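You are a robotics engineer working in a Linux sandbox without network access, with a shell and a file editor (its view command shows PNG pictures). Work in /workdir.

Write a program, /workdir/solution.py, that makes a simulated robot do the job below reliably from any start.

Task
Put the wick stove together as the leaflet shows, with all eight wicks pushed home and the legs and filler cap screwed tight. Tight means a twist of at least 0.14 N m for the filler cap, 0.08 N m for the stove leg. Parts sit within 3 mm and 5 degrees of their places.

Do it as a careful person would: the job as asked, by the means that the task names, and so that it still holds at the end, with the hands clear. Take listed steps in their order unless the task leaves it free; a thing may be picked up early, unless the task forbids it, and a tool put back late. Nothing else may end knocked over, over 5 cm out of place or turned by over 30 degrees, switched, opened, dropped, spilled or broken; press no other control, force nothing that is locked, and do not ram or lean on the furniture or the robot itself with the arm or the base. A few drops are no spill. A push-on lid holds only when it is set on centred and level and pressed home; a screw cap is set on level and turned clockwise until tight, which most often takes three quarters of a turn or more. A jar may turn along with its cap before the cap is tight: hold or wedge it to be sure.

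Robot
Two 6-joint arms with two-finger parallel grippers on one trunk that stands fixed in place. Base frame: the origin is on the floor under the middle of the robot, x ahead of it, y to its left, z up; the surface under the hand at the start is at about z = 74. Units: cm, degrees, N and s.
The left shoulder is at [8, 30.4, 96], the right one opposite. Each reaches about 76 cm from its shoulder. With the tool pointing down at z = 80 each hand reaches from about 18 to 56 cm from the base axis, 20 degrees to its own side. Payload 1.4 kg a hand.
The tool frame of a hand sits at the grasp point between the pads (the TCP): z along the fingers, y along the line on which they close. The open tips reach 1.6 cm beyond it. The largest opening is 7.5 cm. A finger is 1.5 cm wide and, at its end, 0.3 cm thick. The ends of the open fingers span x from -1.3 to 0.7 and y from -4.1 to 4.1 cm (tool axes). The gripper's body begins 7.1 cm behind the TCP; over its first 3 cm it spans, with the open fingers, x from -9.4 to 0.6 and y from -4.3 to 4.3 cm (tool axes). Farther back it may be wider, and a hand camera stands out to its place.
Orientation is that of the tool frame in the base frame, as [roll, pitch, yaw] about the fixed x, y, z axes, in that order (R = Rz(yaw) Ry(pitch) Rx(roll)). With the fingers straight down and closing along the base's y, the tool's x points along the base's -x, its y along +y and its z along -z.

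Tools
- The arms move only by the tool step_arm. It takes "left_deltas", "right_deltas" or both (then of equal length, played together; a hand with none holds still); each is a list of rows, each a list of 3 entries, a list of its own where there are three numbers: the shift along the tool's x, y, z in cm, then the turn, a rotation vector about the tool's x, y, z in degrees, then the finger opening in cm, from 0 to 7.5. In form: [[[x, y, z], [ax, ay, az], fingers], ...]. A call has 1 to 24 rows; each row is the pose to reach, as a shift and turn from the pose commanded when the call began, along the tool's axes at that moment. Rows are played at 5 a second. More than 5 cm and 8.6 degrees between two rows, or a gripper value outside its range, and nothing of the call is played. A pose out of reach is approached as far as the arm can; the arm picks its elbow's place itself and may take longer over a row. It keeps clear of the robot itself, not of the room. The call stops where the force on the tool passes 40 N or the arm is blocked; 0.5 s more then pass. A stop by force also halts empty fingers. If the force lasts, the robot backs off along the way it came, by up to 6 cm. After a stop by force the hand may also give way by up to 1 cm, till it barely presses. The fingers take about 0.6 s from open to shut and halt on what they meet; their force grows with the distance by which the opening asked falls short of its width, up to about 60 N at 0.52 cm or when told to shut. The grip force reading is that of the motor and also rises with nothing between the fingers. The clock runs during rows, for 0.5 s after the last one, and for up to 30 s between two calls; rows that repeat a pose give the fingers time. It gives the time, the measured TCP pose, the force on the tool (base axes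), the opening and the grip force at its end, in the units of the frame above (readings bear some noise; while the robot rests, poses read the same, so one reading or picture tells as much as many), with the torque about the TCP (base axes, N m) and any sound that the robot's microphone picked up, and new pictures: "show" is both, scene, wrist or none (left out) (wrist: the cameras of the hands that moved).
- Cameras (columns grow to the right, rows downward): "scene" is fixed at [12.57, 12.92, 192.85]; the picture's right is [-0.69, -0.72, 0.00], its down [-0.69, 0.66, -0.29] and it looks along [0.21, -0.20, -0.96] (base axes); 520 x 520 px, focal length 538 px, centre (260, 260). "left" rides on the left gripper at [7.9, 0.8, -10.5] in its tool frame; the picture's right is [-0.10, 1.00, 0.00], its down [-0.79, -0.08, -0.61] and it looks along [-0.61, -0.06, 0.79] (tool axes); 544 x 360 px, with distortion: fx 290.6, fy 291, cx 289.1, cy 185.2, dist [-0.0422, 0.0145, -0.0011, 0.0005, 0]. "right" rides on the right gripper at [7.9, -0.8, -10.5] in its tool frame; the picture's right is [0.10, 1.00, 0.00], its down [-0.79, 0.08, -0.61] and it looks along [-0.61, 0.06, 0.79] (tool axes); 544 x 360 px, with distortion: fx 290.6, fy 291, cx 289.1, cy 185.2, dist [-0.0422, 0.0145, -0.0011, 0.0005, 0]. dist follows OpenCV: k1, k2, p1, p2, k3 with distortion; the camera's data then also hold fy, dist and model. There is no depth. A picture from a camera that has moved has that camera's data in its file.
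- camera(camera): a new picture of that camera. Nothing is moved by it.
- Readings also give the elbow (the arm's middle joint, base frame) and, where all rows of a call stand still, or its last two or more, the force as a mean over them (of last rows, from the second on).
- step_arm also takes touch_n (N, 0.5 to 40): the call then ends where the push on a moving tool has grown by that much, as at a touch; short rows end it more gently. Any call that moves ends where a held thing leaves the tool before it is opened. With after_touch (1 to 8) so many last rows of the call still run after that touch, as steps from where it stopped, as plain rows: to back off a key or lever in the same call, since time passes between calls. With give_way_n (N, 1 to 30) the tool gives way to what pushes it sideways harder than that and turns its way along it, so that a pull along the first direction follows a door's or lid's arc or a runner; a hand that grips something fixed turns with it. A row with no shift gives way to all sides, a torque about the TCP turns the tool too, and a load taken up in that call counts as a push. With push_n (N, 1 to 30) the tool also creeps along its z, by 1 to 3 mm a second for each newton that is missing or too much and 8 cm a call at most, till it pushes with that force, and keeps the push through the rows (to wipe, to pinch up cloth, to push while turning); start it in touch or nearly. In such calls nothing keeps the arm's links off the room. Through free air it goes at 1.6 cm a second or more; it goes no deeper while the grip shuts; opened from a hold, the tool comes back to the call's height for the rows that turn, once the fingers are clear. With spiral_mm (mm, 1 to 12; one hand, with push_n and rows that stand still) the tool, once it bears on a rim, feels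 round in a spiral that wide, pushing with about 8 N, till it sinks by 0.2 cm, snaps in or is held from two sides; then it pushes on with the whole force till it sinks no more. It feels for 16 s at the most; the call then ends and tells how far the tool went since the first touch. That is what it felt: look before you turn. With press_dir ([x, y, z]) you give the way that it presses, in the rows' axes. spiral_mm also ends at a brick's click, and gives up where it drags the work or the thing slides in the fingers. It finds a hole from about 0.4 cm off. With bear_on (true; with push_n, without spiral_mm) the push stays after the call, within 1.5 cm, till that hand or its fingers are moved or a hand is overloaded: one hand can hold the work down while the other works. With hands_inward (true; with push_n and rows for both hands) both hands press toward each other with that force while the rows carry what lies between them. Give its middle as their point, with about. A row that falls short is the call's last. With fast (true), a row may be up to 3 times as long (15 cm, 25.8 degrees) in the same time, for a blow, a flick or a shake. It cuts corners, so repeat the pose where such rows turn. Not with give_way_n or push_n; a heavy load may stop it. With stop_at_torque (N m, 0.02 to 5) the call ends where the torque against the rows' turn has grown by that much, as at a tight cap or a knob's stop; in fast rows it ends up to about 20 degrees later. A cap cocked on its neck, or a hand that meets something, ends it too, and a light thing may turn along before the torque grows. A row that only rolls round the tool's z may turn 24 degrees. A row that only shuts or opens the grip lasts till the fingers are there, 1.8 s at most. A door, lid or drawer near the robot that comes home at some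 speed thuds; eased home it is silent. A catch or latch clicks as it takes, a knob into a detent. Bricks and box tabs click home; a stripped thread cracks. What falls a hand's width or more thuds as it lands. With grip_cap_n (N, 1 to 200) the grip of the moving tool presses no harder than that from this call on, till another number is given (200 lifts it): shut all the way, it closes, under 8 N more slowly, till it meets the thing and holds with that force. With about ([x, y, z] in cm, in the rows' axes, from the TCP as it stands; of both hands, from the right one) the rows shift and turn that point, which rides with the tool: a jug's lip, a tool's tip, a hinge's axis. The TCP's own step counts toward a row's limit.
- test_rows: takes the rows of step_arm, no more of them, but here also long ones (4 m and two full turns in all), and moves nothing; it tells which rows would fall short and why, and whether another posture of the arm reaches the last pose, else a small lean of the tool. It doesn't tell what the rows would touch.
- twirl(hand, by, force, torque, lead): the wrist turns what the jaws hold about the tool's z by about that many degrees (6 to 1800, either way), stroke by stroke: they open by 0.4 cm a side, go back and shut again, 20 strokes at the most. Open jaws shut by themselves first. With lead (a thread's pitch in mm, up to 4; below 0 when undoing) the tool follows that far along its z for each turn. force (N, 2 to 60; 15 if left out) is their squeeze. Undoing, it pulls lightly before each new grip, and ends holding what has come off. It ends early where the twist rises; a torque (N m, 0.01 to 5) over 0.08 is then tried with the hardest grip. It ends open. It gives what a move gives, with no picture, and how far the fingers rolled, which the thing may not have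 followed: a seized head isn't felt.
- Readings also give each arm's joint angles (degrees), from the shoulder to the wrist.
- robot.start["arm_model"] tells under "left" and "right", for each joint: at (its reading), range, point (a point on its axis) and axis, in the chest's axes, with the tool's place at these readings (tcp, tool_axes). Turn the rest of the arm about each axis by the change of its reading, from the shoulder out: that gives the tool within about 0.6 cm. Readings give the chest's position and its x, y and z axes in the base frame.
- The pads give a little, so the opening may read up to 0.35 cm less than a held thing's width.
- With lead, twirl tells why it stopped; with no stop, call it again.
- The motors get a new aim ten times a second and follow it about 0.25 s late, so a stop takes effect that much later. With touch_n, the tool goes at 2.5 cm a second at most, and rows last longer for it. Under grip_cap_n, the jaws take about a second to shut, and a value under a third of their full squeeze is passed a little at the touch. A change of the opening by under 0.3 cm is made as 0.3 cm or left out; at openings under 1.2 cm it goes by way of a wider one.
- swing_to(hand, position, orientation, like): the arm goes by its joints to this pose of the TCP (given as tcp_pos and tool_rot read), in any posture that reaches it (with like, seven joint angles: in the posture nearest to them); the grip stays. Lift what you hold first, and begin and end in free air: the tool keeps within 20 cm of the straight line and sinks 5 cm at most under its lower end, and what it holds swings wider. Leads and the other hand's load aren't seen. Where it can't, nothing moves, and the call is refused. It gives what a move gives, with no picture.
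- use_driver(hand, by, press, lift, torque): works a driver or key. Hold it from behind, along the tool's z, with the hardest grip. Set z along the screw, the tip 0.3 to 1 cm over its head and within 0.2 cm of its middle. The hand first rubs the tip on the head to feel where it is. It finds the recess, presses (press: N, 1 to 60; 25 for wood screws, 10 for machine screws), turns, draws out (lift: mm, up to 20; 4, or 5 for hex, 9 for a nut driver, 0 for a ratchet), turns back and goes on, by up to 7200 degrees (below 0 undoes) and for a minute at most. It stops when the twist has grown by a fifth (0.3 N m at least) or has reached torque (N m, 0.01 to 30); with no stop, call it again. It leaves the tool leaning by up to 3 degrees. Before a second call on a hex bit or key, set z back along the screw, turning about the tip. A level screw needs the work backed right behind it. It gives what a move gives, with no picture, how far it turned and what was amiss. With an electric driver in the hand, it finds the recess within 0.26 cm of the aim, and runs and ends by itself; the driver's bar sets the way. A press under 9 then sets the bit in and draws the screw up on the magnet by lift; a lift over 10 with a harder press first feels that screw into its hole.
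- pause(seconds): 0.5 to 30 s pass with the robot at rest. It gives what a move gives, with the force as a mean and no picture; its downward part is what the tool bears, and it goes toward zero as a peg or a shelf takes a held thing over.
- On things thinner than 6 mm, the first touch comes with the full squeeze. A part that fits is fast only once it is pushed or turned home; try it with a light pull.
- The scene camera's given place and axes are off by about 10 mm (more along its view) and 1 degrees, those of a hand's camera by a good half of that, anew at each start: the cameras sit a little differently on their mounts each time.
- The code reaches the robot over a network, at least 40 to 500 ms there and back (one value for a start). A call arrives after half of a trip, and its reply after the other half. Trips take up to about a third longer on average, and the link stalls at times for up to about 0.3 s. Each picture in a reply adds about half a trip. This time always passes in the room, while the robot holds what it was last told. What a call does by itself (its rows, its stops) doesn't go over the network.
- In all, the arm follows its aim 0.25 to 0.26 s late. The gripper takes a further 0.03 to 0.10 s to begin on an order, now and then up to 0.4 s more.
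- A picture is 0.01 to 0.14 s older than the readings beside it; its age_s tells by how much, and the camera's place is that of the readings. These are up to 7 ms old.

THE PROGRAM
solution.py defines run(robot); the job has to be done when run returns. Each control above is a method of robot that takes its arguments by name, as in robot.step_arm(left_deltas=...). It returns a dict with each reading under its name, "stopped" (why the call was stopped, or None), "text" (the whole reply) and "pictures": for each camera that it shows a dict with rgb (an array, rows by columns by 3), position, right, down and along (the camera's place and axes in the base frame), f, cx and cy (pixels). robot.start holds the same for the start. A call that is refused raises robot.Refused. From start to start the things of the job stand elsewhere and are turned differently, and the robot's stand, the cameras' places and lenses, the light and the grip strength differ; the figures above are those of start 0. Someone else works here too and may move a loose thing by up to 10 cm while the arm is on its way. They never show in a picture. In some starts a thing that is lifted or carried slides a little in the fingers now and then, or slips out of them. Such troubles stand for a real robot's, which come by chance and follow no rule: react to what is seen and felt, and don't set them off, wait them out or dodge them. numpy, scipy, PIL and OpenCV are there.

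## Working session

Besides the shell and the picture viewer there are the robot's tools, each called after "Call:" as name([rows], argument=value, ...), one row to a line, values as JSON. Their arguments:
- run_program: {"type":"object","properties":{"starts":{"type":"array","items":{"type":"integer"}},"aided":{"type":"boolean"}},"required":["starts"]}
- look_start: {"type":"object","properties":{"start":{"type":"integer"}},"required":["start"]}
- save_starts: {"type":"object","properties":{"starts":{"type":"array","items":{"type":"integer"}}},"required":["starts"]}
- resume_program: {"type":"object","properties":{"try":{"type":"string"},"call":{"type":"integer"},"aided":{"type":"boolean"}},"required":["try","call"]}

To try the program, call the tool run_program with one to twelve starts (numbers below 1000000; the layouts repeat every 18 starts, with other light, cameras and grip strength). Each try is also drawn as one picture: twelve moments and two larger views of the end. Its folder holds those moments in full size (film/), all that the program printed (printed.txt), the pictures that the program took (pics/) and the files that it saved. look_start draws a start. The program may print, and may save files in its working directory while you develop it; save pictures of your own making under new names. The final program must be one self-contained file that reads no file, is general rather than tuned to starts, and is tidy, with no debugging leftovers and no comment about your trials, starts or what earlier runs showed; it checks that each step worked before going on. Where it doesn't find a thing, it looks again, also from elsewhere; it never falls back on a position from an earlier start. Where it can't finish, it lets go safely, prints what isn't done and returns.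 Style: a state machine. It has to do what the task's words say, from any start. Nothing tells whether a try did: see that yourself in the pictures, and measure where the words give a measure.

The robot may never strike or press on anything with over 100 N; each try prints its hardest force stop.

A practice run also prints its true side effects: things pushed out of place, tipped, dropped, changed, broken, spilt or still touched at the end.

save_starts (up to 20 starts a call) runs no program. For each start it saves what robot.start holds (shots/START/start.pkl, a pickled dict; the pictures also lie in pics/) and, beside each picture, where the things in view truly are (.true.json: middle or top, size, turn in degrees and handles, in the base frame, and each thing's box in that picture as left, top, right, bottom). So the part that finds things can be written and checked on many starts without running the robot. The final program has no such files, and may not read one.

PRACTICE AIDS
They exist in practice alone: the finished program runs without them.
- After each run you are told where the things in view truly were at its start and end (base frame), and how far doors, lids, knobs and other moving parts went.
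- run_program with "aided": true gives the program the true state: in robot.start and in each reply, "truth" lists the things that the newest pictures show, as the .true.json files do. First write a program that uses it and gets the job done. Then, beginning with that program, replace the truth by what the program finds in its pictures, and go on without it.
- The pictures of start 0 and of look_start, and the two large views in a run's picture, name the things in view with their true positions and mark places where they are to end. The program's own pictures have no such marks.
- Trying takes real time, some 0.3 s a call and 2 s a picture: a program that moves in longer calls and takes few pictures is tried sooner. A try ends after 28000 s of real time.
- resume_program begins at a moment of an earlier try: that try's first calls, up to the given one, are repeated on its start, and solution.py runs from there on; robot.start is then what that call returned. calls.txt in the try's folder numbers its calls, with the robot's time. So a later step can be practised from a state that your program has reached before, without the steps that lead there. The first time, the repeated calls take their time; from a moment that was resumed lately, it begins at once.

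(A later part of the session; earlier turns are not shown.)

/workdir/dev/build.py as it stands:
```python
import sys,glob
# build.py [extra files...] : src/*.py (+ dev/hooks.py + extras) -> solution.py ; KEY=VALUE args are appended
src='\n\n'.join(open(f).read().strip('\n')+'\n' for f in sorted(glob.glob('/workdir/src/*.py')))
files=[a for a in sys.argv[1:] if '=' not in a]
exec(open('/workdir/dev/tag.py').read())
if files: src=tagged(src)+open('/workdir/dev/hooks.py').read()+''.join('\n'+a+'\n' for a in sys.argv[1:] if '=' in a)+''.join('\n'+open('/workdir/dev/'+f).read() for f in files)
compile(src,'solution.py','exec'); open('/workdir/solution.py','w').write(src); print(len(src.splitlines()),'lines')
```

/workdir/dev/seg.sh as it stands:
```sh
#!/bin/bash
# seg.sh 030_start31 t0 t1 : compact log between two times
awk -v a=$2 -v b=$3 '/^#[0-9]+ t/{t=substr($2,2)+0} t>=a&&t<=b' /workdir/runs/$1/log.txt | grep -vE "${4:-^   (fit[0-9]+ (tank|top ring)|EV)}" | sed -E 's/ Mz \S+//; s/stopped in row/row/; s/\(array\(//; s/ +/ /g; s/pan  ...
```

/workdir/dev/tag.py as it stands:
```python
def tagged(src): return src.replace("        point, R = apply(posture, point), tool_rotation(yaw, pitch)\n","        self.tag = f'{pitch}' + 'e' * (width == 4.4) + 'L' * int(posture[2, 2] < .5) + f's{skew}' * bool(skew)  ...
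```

```bash
cd /workdir; grep -h SCREWED runs/03[34]_start*/log.txt | awk '{print $2}' | sort -n | tr '\n' ' '; grep -B14 SCREWED runs/034_start59/log.txt | grep "^#" | sed -E 's/ +/ /g' | cut -c1-120 | sed -n '1,28p'
```

```text
1083 1085 1085 1086 1086 1087 1087 1087 1087 1089 1089 1089 1090 1090 1090 1090 1091 1092 1092 1093 1094 1094 1096 1098 1099 1099 1101 1101 1103 1104 1110 1110 1111 1111 1111 1111 1112 1112 1113 1113 1113 1114 1115 1117 1117 1119 1120 1121 1122 1123 1123 1123 1124 1127 1127 1127 1132 1139 1140 1146 1161 #108 t226 l 1x 0.0cm 0d > 32.68,18.92,81.84 F 1,-0,0 Mz -0.03 o 2.86 
#109 t231 l 19x 0.8cm 130d fast=False stop_a=0.25 > 33.45,19.23,81.62 F -5,0,0 Mz 0.35 o 2.86 
#110 t232 l 1x 0.0cm 0d > 33.40,19.32,81.63 F 2,-1,-2 Mz 0.08 o 4.56 
#111 t234 l 6x 0.8cm 130d fast=True > 32.60,18.99,81.73 F -4,2,0 Mz -0.08 o 4.56 
#112 t235 l 1x 0.0cm 0d > 32.68,18.97,81.74 F -2,2,1 Mz 0.03 o 2.89 
#113 t236 l 19x 0.8cm 130d fast=False stop_a=0.25 > 32.70,19.01,81.72 F -1,2,-1 Mz -0.18 o 2.89 STOP stopped in row 3 (l
#114 t237 l 1x 0.0cm 0d > 32.65,18.97,81.72 F -2,2,1 Mz -0.03 o 4.59 
#115 t238 l 1x 0.1cm 0d fast=True > 32.60,18.95,81.78 F 5,-1,-2 Mz -0.08 o 4.59 
#116 t240 l 1x 0.0cm 0d > 32.65,18.96,81.77 F -1,0,-1 Mz -0.02 o 2.89 
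#117 t243 l 24x 0.6cm 90d fast=False stop_a=0.5 > 32.75,19.08,81.72 F -2,3,-0 Mz -0.13 o 2.86 STOP stopped in row 6 (lef
#118 t244 l 1x 0.0cm 0d > 32.75,19.09,81.72 F -0,1,1 Mz -0.02 o 4.56 
#119 t245 l 1x 0.1cm 0d fast=True > 32.68,19.03,81.71 F -2,2,1 Mz -0.04 o 4.56 
#120 t246 l 1x 0.0cm 0d > 32.67,19.04,81.72 F 1,1,0 Mz 0.01 o 2.86 
#121 t247 l 24x 0.6cm 89d fast=False stop_a=0.5 > 32.71,19.08,81.69 F -3,2,-1 Mz -0.18 o 2.89 STOP stopped in row 3 (lef
#597 t1070 l 1x 0.0cm 0d > 49.01,20.00,92.35 F 1,-0,-0 Mz 0.0 o 1.5 
#598 t1076 l 19x 0.8cm 130d fast=False stop_a=0.15 > 49.96,19.78,92.37 F 6,-1,2 Mz 0.11 o 1.46 
#599 t1077 l 1x 0.0cm 0d > 49.81,19.85,92.40 F 4,-1,0 Mz 0.03 o 2.75 
#600 t1079 l 6x 0.8cm 130d fast=True > 48.99,19.97,92.46 F 9,-3,1 Mz -0.06 o 2.75 
#601 t1080 l 1x 0.0cm 0d > 49.00,20.01,92.42 F -4,0,-0 Mz -0.04 o 1.46 
#602 t1086 l 19x 0.8cm 130d fast=False stop_a=0.15 > 49.88,20.06,92.42 F -6,1,1 Mz -0.13 o 1.46 STOP stopped in row 17 (
#603 t1087 l 1x 0.0cm 0d > 49.85,20.04,92.41 F -2,1,-1 Mz 0.0 o 2.75 
#604 t1088 l 2x 0.2cm 26d fast=True > 49.68,20.10,92.57 F -7,2,-2 Mz -0.03 o 2.75 
#605 t1089 l 1x 0.0cm 0d > 49.79,20.09,92.56 F 4,-1,3 Mz -0.03 o 1.46 
#606 t1092 l 12x 0.3cm 45d fast=False stop_a=0.3 > 49.89,19.72,92.52 F -8,3,-0 Mz -0.14 o 1.43 STOP stopped in row 10 (l
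#607 t1094 l 1x 0.0cm 0d > 49.84,19.75,92.46 F 8,-2,2 Mz 0.01 o 2.75 
#608 t1095 l 2x 0.5cm 29d fast=True > 49.68,20.13,92.46 F 6,-1,1 Mz -0.07 o 2.75 
#609 t1096 l 1x 0.0cm 0d > 49.77,20.14,92.45 F 0,0,1 Mz -0.05 o 1.46 
#610 t1097 l 12x 0.3cm 45d fast=False stop_a=0.3 > 49.76,20.11,92.43 F -6,2,-0 Mz -0.12 o 1.46 STOP stopped in row 3 (le
```

```bash
cd /workdir && W=125 dev/seg.sh 034_start54 1305 1368 "zzzz" | grep -v "^#.* 1x" | cut -c1-105 | tail -42; rm -rf runs/032_*/pics runs/033_*/film; python3 dev/build.py x4.py
```

```text
#846 t1326 l 6x 0.2cm 0d > 46.50,9.48,97.84 F -2,1,-2 o 4.29 
#847 t1328 l 6x 0.2cm 0d > 46.35,9.61,97.60 F -2,1,-2 o 4.29 
 fit630 top ring [848] a=0.90 n=164 d=0.03,0.38,-0.18 r=0.5,0.1,0.6
 fit631 top ring [849] a=0.89 n=215 d=-0.05,0.22,-0.10 r=0.1,0.1,-0.1
 fit632 rest [848, 849] a=0.75 n=60 d=0.11,-0.08,-0.02 r=-0.6,-1.3,-1.1
 fit633 rest [848, 849] a=0.76 n=59 d=0.48,-0.45,-0.12 r=-1.1,-2.1,-0.5
 fit634 rest [848, 849] a=0.74 n=61 d=-0.28,0.30,0.09 r=-0.3,-0.7,-1.2
 fit635 rest [848, 849] a=0.73 n=59 d=0.87,-0.82,-0.24 r=-1.3,-2.8,0.4
 fit636 rest [848, 849] a=0.72 n=54 d=-0.37,0.46,0.10 r=0.3,0.4,-1.6
 OFF [ 0.29 -0.07 1.06]
#850 t1330 l 2x 0.2cm 1d > 46.54,9.46,97.71 F -4,2,-2 o 4.29 
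 fit637 top ring [851] a=0.88 n=169 d=-0.08,0.30,-0.20 r=0.5,0.1,0.4
 fit638 top ring [852] a=0.88 n=215 d=-0.05,0.22,-0.10 r=0.0,0.1,-0.1
 fit639 rest [851, 852] a=0.93 n=60 d=-0.02,0.03,0.01 r=0.3,-0.9,2.2
 OFF [0.29 0.08 3.7 ]
#853 t1332 l 2x 0.2cm 4d > 46.57,9.36,97.58 F -3,0,-1 o 4.29 
#854 t1334 l 6x 0.0cm 0d > 46.61,9.25,97.54 F -2,2,-2 o 4.29 
#855 t1335 l 6x 0.0cm 0d > 46.65,9.33,97.50 F -2,2,-1 o 4.29 
#856 t1338 l 10x 1.2cm 0d > 47.00,9.15,96.96 F 1,-0,7 o 4.29 
#857 t1342 l 18x 0.8cm 2d > 46.93,9.07,96.90 F -4,3,6 o 4.29 
#858 t1346 l 18x 0.0cm 0d > 46.97,9.11,96.93 F -3,2,3 o 4.29 
#859 t1350 l 18x 0.0cm 0d > 46.76,9.46,96.65 F -2,2,2 o 4.29 
 fit640 top ring [860] a=0.73 n=150 d=-0.18,0.17,0.09 r=-2.4,2.1,0.4
 fit641 top ring [861] a=0.50 n=221 d=-0.13,-0.07,0.17 r=-1.3,0.8,3.0
#862 t1354 r 5x 8.9cm 0d > 34.14,-13.17,109.03 F 2,0,-0 o 7.5 
 fit642 top ring [863] a=0.89 n=248 d=0.10,0.15,0.20 r=-3.2,2.2,-0.9
 fit643 rest [860, 863] a=0.87 n=31 d=-0.11,0.10,0.03 r=0.6,0.0,1.2
 OFF [0.14 0.48 3.59]
#864 t1356 l 7x 0.5cm 1d > 46.84,9.42,96.35 F -1,1,6 o 4.29 
 fit644 top ring [865] a=0.24 n=151 d=0.01,-0.38,0.10 r=-1.1,-0.0,-0.4
 fit645 top ring [866] a=0.37 n=256 d=-0.24,-0.27,0.34 r=-0.7,0.6,0.6
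#867 t1360 r 5x 10.6cm 18d > 42.50,-8.01,105.38 F -3,-2,-2 o 7.5 
 fit646 top ring [868] a=0.44 n=216 d=-0.34,-0.59,0.69 r=-2.1,1.6,-1.0
#869 t1363 r 7x 10.6cm 37d > 33.07,-4.27,102.01 F 2,-0,1 o 7.5 
 fit647 top ring [870] a=0.42 n=210 d=0.42,0.05,0.00 r=-2.5,-0.6,1.3
#871 t1366 r 7x 10.6cm 37d > 42.61,-7.92,105.19 F -4,-1,-2 o 7.5 
!! TROUBLE the stove is not where it was
-- recover rest [ 0.2 , -0.06, 0.03]), 2)
-- try_again rest 
#872 t1367 l 4x 3.1cm 1d > 46.87,9.51,98.79 F -0,1,-3 o 4.29 
 fit648 top ring [873] a=0.91 n=219 d=-0.07,0.17,-0.10 r=0.1,0.0,-0.5
-- carry rest 
2730 lines
```

Call:
run_program(starts=[60,63,64,68,87,70,101,71], aided=true)

```text
start 60: the program ran to its end; ended at 1412 s after 876 calls; force stops 0; side effects: none; picture: runs/035_start60/film.png
truly, at the start (base frame, cm): stove tank middle [45.9, 8.8, 79.0], turned -82.0 degrees; cotton wick middle [35.5, -8.7, 80.2], turned -90.0 degrees; cotton wick middle [35.5, -12.2, 80.2], turned -90.0 degrees; cotton wick middle [35.5, -15.7, 80.2], turned -90.0 degrees; cotton wick middle [35.5, -19.2, 80.2], turned -90.0 degrees; cotton wick middle [35.5, -22.7, 80.2], turned -90.0 degrees; cotton wick middle [35.5, -26.2, 80.2], turned -90.0 degrees; cotton wick middle [35.5, -29.7, 80.2], turned -90.0 degrees; cotton wick middle [35.5, -33.2, 80.2], turned -90.0 degrees; narrow pierced sleeve middle [53.5, -7.5, 78.5], turned -177.0 degrees; flame spreader middle [44.5, -19.0, 76.3], turned -90.0 degrees; wide pierced sleeve middle [55.7, -18.1, 79.9], turned 9.0 degrees; burner casing middle [62.3, -35.2, 81.0], turned 36.0 degrees; top ring middle [53.0, 35.6, 77.0], turned -89.0 degrees; pan rest middle [49.3, -37.8, 75.5], turned 67.0 degrees; pan rest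 middle [31.7, -32.3, 75.5], turned -114.0 degrees
truly, at the end (base frame, cm): stove tank middle [45.8, 8.8, 79.0], turned -82.0 degrees; flame spreader middle [45.9, 8.8, 89.0], turned -66.0 degrees; wide pierced sleeve middle [45.9, 8.7, 85.3], turned 26.0 degrees; burner casing middle [45.8, 8.8, 85.7], turned 99.0 degrees; top ring middle [45.8, 8.8, 93.1], turned -82.0 degrees; pan rest middle [50.9, 2.1, 94.1], turned 127.0 degrees; pan rest middle [37.5, 7.7, 94.1], turned 7.0 degrees; pan rest middle [49.1, 16.5, 94.1], turned -113.0 degrees; filler cap middle [38.0, 7.7, 80.4], turned -62.0 degrees; stove leg middle [42.6, 0.8, 86.5], turned 22.0 degrees; stove leg middle [54.3, 10.0, 86.5], turned 24.0 degrees; stove leg middle [40.5, 15.6, 86.5], turned 68.0 degrees; napkin middle [45.7, -52.9, 75.5], its own corners [[48.2, -50.4, 74.0], [52.6, -56.4, 75.9], [46.9, -66.0, 74.1], [34.5, -43.9, 74.1]], 38% lying open; ring board middle [48.0, 35.5, 75.2], turned -90.0 degrees
The stove is put together.

start 63: the program ran to its end; ended at 1847 s after 1004 calls; force stops 0; side effects: none; picture: runs/035_start63/film.png
truly, at the start (base frame, cm): stove tank middle [47.7, -2.9, 79.0], turned -88.0 degrees; cotton wick middle [35.5, -18.7, 80.2], turned -90.0 degrees; cotton wick middle [35.5, -22.2, 80.2], turned -90.0 degrees; cotton wick middle [35.5, -25.7, 80.2], turned -90.0 degrees; cotton wick middle [35.5, -29.2, 80.2], turned -90.0 degrees; cotton wick middle [35.5, -32.7, 80.2], turned -90.0 degrees; cotton wick middle [35.5, -36.2, 80.2], turned -90.0 degrees; cotton wick middle [35.5, -39.7, 80.2], turned -90.0 degrees; cotton wick middle [35.5, -43.2, 80.2], turned -90.0 degrees; narrow pierced sleeve middle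 [44.5, -20.0, 78.5], turned -90.0 degrees; flame spreader middle [44.5, -29.0, 76.3], turned -90.0 degrees; wide pierced sleeve middle [53.7, -24.3, 79.9], turned 178.0 degrees; burner casing middle [63.3, -39.5, 81.2], turned 131.0 degrees; top ring middle [53.2, 27.5, 77.0], turned -88.0 degrees; pan rest middle [46.1, -48.8, 75.5], turned -88.0 degrees; pan rest middle [29.9, -37.5, 75.5], turned 96.0 degrees
truly, at the end (base frame, cm): stove tank middle [47.1, -2.9, 79.0], turned -90.0 degrees; wide pierced sleeve middle [47.2, -2.9, 85.3], turned -153.0 degrees; burner casing middle [47.2, -2.8, 85.7], turned 173.0 degrees; top ring middle [47.2, -2.9, 93.1], turned -90.0 degrees; pan rest middle [51.4, -10.2, 94.1], turned -61.0 degrees; pan rest middle [38.7, -2.9, 94.1], turned 179.0 degrees; pan rest middle [51.4, 4.3, 94.1], turned 59.0 degrees; filler cap middle [39.2, -2.9, 80.4], turned -67.0 degrees; stove leg middle [42.8, 4.6, 86.5], turned 42.0 degrees; stove leg middle [55.7, -2.9, 86.5], turned 46.0 degrees; stove leg middle [42.8, -10.3, 86.5], turned 62.0 degrees; napkin middle [45.7, -62.9, 75.5], its own corners [[48.2, -60.4, 74.0], [52.6, -66.4, 75.9], [46.9, -76.0, 74.1], [34.5, -53.9, 74.1]], 38% lying open; wick board middle [49.5, -31.0, 76.2], turned -90.0 degrees
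The stove is put together.

start 64: the program ran to its end; ended at 1561 s after 915 calls; force stops 0; side effects: none; picture: runs/035_start64/film.png
truly, at the start (base frame, cm): stove tank middle [39.8, 8.5, 79.0], turned -95.0 degrees; cotton wick middle [25.5, -8.8, 80.2], turned -90.0 degrees; cotton wick middle [25.5, -12.3, 80.2], turned -90.0 degrees; cotton wick middle [25.5, -15.8, 80.2], turned -90.0 degrees; cotton wick middle [25.5, -19.3, 80.2], turned -90.0 degrees; cotton wick middle [25.5, -22.8, 80.2], turned -90.0 degrees; cotton wick middle [25.5, -26.3, 80.2], turned -90.0 degrees; cotton wick middle [25.5, -29.8, 80.2], turned -90.0 degrees; cotton wick middle [25.5, -33.3, 80.2], turned -90.0 degrees; narrow pierced sleeve middle [30.2, -11.5, 78.5], turned -171.0 degrees; flame spreader middle [34.5, -19.0, 76.3], turned -90.0 degrees; wide pierced sleeve middle [51.1, -15.8, 79.9], turned 77.0 degrees; burner casing middle [37.0, -32.2, 81.2], turned -77.0 degrees; top ring middle [43.7, 36.4, 77.0], turned -92.0 degrees; pan rest middle [24.4, -1.3, 75.5], turned 5.0 degrees; pan rest middle [20.3, -31.3, 75.5], turned 71.0 degrees
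truly, at the end (base frame, cm): stove tank middle [39.7, 8.5, 79.0], turned -95.0 degrees; narrow pierced sleeve middle [39.8, 8.4, 84.9], turned 170.0 degrees; flame spreader middle [39.8, 8.4, 89.0], turned -65.0 degrees; wide pierced sleeve middle [39.8, 8.5, 85.3], turned 87.0 degrees; burner casing middle [39.7, 8.5, 85.7], turned -18.0 degrees; top ring middle [39.8, 8.5, 93.1], turned 145.0 degrees; pan rest middle [44.6, 15.4, 94.1], turned 54.0 degrees; pan rest middle [31.4, 9.2, 94.1], turned -5.0 degrees; pan rest middle [43.3, 0.9, 94.1], turned 114.0 degrees; filler cap middle [31.8, 9.1, 80.4], turned 66.0 degrees; stove leg middle [48.3, 7.8, 86.5], turned -19.0 degrees; stove leg middle [34.8, 1.4, 86.5], turned 9.0 degrees; stove leg middle [36.0, 16.3, 86.5], turned 70.0 degrees; napkin middle [35.6, -52.9, 75.5], its own corners [[38.2, -50.4, 74.0], [42.6, -56.4, 75.9], [36.8, -66.0, 74.1], [24.5, -43.9, 74.1]], 38% lying open; ring board middle [38.7, 36.5, 75.2], turned -92.0 degrees; red tray middle [37.5, -77.0, 76.0], turned -90.0 degrees
The stove is put together.

start 68: the program ran to its end; ended at 1827 s after 896 calls; force stops 0; side effects: none; picture: runs/035_start68/film.png
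truly, at the start (base frame, cm): stove tank middle [45.4, 14.9, 79.0], turned -88.0 degrees; cotton wick middle [30.5, -3.7, 80.2], turned -90.0 degrees; cotton wick middle [30.5, -7.2, 80.2], turned -90.0 degrees; cotton wick middle [30.5, -10.7, 80.2], turned -90.0 degrees; cotton wick middle [30.5, -14.2, 80.2], turned -90.0 degrees; cotton wick middle [30.5, -17.7, 80.2], turned -90.0 degrees; cotton wick middle [30.5, -21.2, 80.2], turned -90.0 degrees; cotton wick middle [30.5, -24.7, 80.2], turned -90.0 degrees; cotton wick middle [30.5, -28.2, 80.2], turned -90.0 degrees; narrow pierced sleeve middle [31.9, -33.2, 77.5], turned -10.0 degrees; flame spreader middle [39.5, -14.0, 76.3], turned -90.0 degrees; wide pierced sleeve middle [44.7, -3.9, 79.9], turned 12.0 degrees; burner casing middle [51.9, -23.8, 81.2], turned -174.0 degrees; top ring middle [47.2, 42.4, 77.0], turned -93.0 degrees; pan rest middle [49.8, -33.1, 75.5], turned -13.0 degrees; pan rest middle [41.5, -22.8, 76.5], turned -53.0 degrees
truly, at the end (base frame, cm): stove tank middle [45.3, 15.0, 79.0], turned -89.0 degrees; cotton wick middle [46.5, 18.1, 81.2], turned -45.0 degrees; narrow pierced sleeve middle [45.3, 15.0, 84.9], turned 80.0 degrees; flame spreader middle [45.3, 15.0, 89.0], turned -75.0 degrees; wide pierced sleeve middle [45.3, 15.1, 85.3], turned 30.0 degrees; burner casing middle [45.3, 15.0, 85.7], turned -137.0 degrees; top ring middle [45.4, 15.0, 93.1], turned -89.0 degrees; pan rest middle [49.5, 22.3, 94.1], turned 61.0 degrees; pan rest middle [49.7, 7.8, 94.1], turned -60.0 degrees; pan rest middle [37.0, 14.9, 94.1], turned 0.0 degrees; filler cap middle [37.4, 14.9, 80.4], turned 49.0 degrees; stove leg middle [53.9, 15.2, 86.5], turned -37.0 degrees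; stove leg middle [40.9, 22.4, 86.5], turned 33.0 degrees; stove leg middle [41.1, 7.5, 86.5], turned 31.0 degrees; napkin middle [40.7, -47.9, 75.5], its own corners [[43.2, -45.4, 74.0], [47.6, -51.4, 75.9], [41.9, -61.0, 74.1], [29.5, -38.9, 74.1]], 38% lying open; ring board middle [42.2, 42.6, 75.2], turned -93.0 degrees
The stove is put together.

start 87: the program ran to its end; ended at 1774 s after 763 calls; force stops 1, the hardest at 42 N; side effects: none; picture: runs/035_start87/film.png
truly, at the start (base frame, cm): stove tank middle [44.7, 17.7, 79.0], turned -91.0 degrees; cotton wick middle [35.5, 1.3, 80.2], turned -90.0 degrees; cotton wick middle [35.5, -2.2, 80.2], turned -90.0 degrees; cotton wick middle [35.5, -5.7, 80.2], turned -90.0 degrees; cotton wick middle [35.5, -9.2, 80.2], turned -90.0 degrees; cotton wick middle [35.5, -12.7, 80.2], turned -90.0 degrees; cotton wick middle [35.5, -16.2, 80.2], turned -90.0 degrees; cotton wick middle [35.5, -19.7, 80.2], turned -90.0 degrees; cotton wick middle [35.5, -23.2, 80.2], turned -90.0 degrees; narrow pierced sleeve middle [47.5, -0.1, 78.5], turned -131.0 degrees; flame spreader middle [44.5, -9.0, 76.3], turned -90.0 degrees; wide pierced sleeve middle [60.4, -8.0, 79.9], turned 67.0 degrees; burner casing middle [57.6, -22.9, 81.2], turned 104.0 degrees; top ring middle [53.6, 45.9, 77.0], turned -86.0 degrees; pan rest middle [31.0, -27.4, 75.5], turned -141.0 degrees; pan rest middle [30.9, -7.9, 75.5], turned 59.0 degrees
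truly, at the end (base frame, cm): stove tank middle [53.7, 8.9, 79.0], turned 9.0 degrees; cotton wick middle [56.5, 10.7, 81.2], turned 82.0 degrees; narrow pierced sleeve middle [53.7, 8.9, 84.9], turned 19.0 degrees; flame spreader middle [96.9, -40.1, 75.3], turned -178.0 degrees; wide pierced sleeve middle [53.5, 9.1, 85.4], turned 173.0 degrees; burner casing middle [52.7, 9.6, 86.2], turned -170.0 degrees; top ring middle [53.7, 46.0, 77.0], turned -86.0 degrees; pan rest middle [31.0, -27.4, 75.5], turned -141.0 degrees; pan rest middle [30.9, -7.9, 75.5], turned 59.0 degrees; pan rest middle [38.8, -36.4, 74.5], turned 4.0 degrees; filler cap middle [55.0, 1.1, 80.4], turned 145.0 degrees; stove leg middle [35.5, 54.8, 81.9], turned 94.0 degrees; stove leg middle [52.2, 17.4, 86.5], turned 108.0 degrees; stove leg middle [61.7, 5.9, 86.5], turned 33.0 degrees; napkin middle [45.7, -42.9, 75.5], its own corners [[48.2, -40.4, 74.0], [52.6, -46.4, 75.9], [46.9, -56.0, 74.1], [34.4, -33.9, 74.1]], 38% lying open; ring board middle [48.7, 45.7, 75.2], turned -86.0 degrees
fasten: the leg does not come tight
insert: the stove is not where it was
try_again: the stove is not where it was
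stop_over: the left arm was held up
stop_over: the left arm was held up
stop_over: the leg slipped out of the fingers
recover: the stove is not where it was
recover: the stove is not where it was
recover: the stove is not where it was
recover: the stove is not where it was
recover: the stove is not where it was
finish: the left arm was held up
Not fitted: leg, leg, top ring, pan rest, pan rest, pan rest

start 70: the program ran to its end; ended at 2372 s after 1052 calls; force stops 1, the hardest at 41 N; side effects: stove leg b on the floor; picture: runs/035_start70/film.png
truly, at the start (base frame, cm): stove tank middle [38.0, 10.9, 79.0], turned -90.0 degrees; cotton wick middle [25.5, -8.7, 80.2], turned -90.0 degrees; cotton wick middle [25.5, -12.2, 80.2], turned -90.0 degrees; cotton wick middle [25.5, -15.7, 80.2], turned -90.0 degrees; cotton wick middle [25.5, -19.2, 80.2], turned -90.0 degrees; cotton wick middle [25.5, -22.7, 80.2], turned -90.0 degrees; cotton wick middle [25.5, -26.2, 80.2], turned -90.0 degrees; cotton wick middle [25.5, -29.7, 80.2], turned -90.0 degrees; cotton wick middle [25.5, -33.2, 80.2], turned -90.0 degrees; narrow pierced sleeve middle [34.5, -10.0, 78.5], turned -90.0 degrees; flame spreader middle [34.5, -19.0, 76.3], turned -90.0 degrees; wide pierced sleeve middle [44.3, -8.3, 79.9], turned 10.0 degrees; burner casing middle [47.9, -24.0, 81.2], turned -119.0 degrees; top ring middle [44.5, 35.5, 77.0], turned -90.0 degrees; pan rest middle [30.7, -39.3, 75.5], turned -126.0 degrees; pan rest middle [39.6, -38.4, 75.5], turned -61.0 degrees
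truly, at the end (base frame, cm): stove tank middle [37.1, 11.3, 79.0], turned -96.0 degrees; narrow pierced sleeve middle [37.0, 11.2, 84.9], turned -69.0 degrees; flame spreader middle [37.0, 11.2, 89.0], turned -54.0 degrees; wide pierced sleeve middle [37.0, 11.3, 85.3], turned 19.0 degrees; burner casing middle [37.1, 11.4, 85.7], turned -81.0 degrees; top ring middle [44.5, 35.5, 77.0], turned -90.0 degrees; pan rest middle [30.7, -39.3, 75.5], turned -126.0 degrees; pan rest middle [39.6, -38.4, 75.5], turned -61.0 degrees; pan rest middle [25.2, -3.3, 75.5], turned -136.0 degrees; filler cap middle [29.2, 12.2, 80.4], turned -99.0 degrees; stove leg middle [45.6, 10.4, 86.5], turned -5.0 degrees; stove leg middle [31.7, 8.2, 81.4], turned 33.0 degrees; napkin middle [35.6, -52.9, 75.5], its own corners [[38.2, -50.4, 74.0], [42.6, -56.4, 75.9], [36.8, -66.0, 74.1], [24.5, -43.9, 74.1]], 38% lying open; ring board middle [39.5, 35.5, 75.2], turned -90.0 degrees; red tray middle [37.5, -77.0, 76.0], turned -90.0 degrees; wick board middle [39.5, -21.0, 76.2], turned -90.0 degrees
insert: the left arm was held up
insert: the left arm was held up
fasten: the fingers lost the leg
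regrip: the fingers missed the leg
pick_up: the leg is not where it was
fetch: no hand can bring the leg to its place
fetch: no hand can bring the leg to its place
fetch: no hand can bring the leg to its place
fetch: no hand can bring the leg to its place
fetch: no hand can bring the leg to its place
fetch: no hand can bring the leg to its place
Not fitted: leg, leg, top ring, pan rest, pan rest, pan rest

start 101: the program ran to its end; ended at 1526 s after 934 calls; force stops 0; side effects: none; picture: runs/035_start101/film.png
truly, at the start (base frame, cm): stove tank middle [53.5, 8.0, 79.0], turned -90.0 degrees; cotton wick middle [40.5, -8.7, 80.2], turned -90.0 degrees; cotton wick middle [40.5, -12.2, 80.2], turned -90.0 degrees; cotton wick middle [40.5, -15.7, 80.2], turned -90.0 degrees; cotton wick middle [40.5, -19.2, 80.2], turned -90.0 degrees; cotton wick middle [40.5, -22.7, 80.2], turned -90.0 degrees; cotton wick middle [40.5, -26.2, 80.2], turned -90.0 degrees; cotton wick middle [40.5, -29.7, 80.2], turned -90.0 degrees; narrow pierced sleeve middle [53.6, -7.0, 78.5], turned -73.0 degrees; flame spreader middle [49.5, -19.0, 76.3], turned -90.0 degrees; wide pierced sleeve middle [73.8, -20.5, 79.5], turned 54.0 degrees; burner casing middle [61.5, -38.1, 80.9], turned -175.0 degrees; top ring middle [59.5, 35.5, 77.0], turned -90.0 degrees; pan rest middle [60.6, -25.1, 76.5], turned 69.0 degrees; pan rest middle [34.8, -12.6, 75.5], turned -102.0 degrees; filler cap middle [45.0, 21.6, 75.4], turned 127.0 degrees
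truly, at the end (base frame, cm): stove tank middle [49.0, 8.1, 79.0], turned -85.0 degrees; narrow pierced sleeve middle [49.0, 8.1, 84.9], turned -41.0 degrees; flame spreader middle [49.0, 8.1, 89.0], turned -72.0 degrees; wide pierced sleeve middle [49.0, 8.1, 85.3], turned 86.0 degrees; burner casing middle [49.0, 8.1, 85.7], turned -118.0 degrees; top ring middle [49.0, 8.1, 93.1], turned -85.0 degrees; pan rest middle [40.6, 7.4, 94.1], turned 4.0 degrees; pan rest middle [53.8, 1.2, 94.1], turned 124.0 degrees; pan rest middle [52.6, 15.7, 94.1], turned -116.0 degrees; filler cap middle [41.1, 7.3, 80.4], turned -143.0 degrees; stove leg middle [45.4, 0.3, 86.5], turned 21.0 degrees; stove leg middle [57.5, 8.9, 86.5], turned 38.0 degrees; stove leg middle [44.0, 15.1, 86.5], turned 65.0 degrees; napkin middle [50.7, -52.9, 75.5], its own corners [[53.2, -50.4, 74.0], [57.6, -56.4, 75.9], [51.9, -66.0, 74.1], [39.5, -43.9, 74.1]], 38% lying open
The stove is put together.

start 71: the program ran to its end; ended at 1663 s after 913 calls; force stops 0; side effects: none; picture: runs/035_start71/film.png
truly, at the start (base frame, cm): stove tank middle [50.0, 13.6, 79.0], turned -81.0 degrees; cotton wick middle [35.5, -3.7, 80.2], turned -90.0 degrees; cotton wick middle [35.5, -7.2, 80.2], turned -90.0 degrees; cotton wick middle [35.5, -10.7, 80.2], turned -90.0 degrees; cotton wick middle [35.5, -14.2, 80.2], turned -90.0 degrees; cotton wick middle [35.5, -17.7, 80.2], turned -90.0 degrees; cotton wick middle [35.5, -21.2, 80.2], turned -90.0 degrees; cotton wick middle [35.5, -24.7, 80.2], turned -90.0 degrees; cotton wick middle [35.5, -28.2, 80.2], turned -90.0 degrees; narrow pierced sleeve middle [44.5, -5.0, 78.5], turned -90.0 degrees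; flame spreader middle [44.5, -14.0, 76.3], turned -90.0 degrees; wide pierced sleeve middle [58.0, -7.5, 79.9], turned -90.0 degrees; burner casing middle [63.0, -21.5, 81.2], turned 161.0 degrees; top ring middle [54.5, 41.2, 77.0], turned -91.0 degrees; pan rest middle [30.7, 6.6, 75.5], turned -143.0 degrees; pan rest middle [63.3, -33.0, 74.4], turned -163.0 degrees
truly, at the end (base frame, cm): stove tank middle [49.8, 13.7, 79.0], turned -82.0 degrees; narrow pierced sleeve middle [49.8, 13.7, 84.9], turned -80.0 degrees; flame spreader middle [49.9, 13.7, 89.0], turned -65.0 degrees; wide pierced sleeve middle [49.9, 13.7, 85.3], turned -61.0 degrees; burner casing middle [49.9, 13.8, 85.7], turned -151.0 degrees; top ring middle [49.8, 13.7, 93.1], turned -82.0 degrees; pan rest middle [53.0, 21.5, 94.1], turned -113.0 degrees; pan rest middle [41.5, 12.6, 94.1], turned 8.0 degrees; pan rest middle [55.0, 7.0, 94.1], turned -53.0 degrees; filler cap middle [42.0, 12.6, 80.4], turned -82.0 degrees; stove leg middle [44.5, 20.5, 86.5], turned 25.0 degrees; stove leg middle [58.3, 15.0, 86.5], turned 10.0 degrees; stove leg middle [46.6, 5.7, 86.5], turned 39.0 degrees; napkin middle [45.7, -47.9, 75.5], its own corners [[48.2, -45.4, 74.0], [52.6, -51.4, 75.9], [46.9, -61.0, 74.1], [34.5, -38.9, 74.1]], 38% lying open; ring board middle [49.5, 41.3, 75.2], turned -91.0 degrees; red tray middle [47.5, -72.0, 76.0], turned -90.0 degrees
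The stove is put together.
```

```bash
cd /workdir; wc -l src/*; ls runs 2>/dev/null | tail -12; ls
```

```text
   194 src/10_geometry.py
   504 src/20_vision.py
   300 src/25_parts.py
   237 src/30_hands.py
   163 src/35_room.py
   465 src/40_looking.py
   458 src/50_handling.py
   248 src/60_assembly.py
  2569 total
034_start58
034_start59
034_start66
034_start67
035_start101
035_start60
035_start63
035_start64
035_start68
035_start70
035_start71
035_start87
bak
dev
pics
runs
shots
solution.py
src
start0
```

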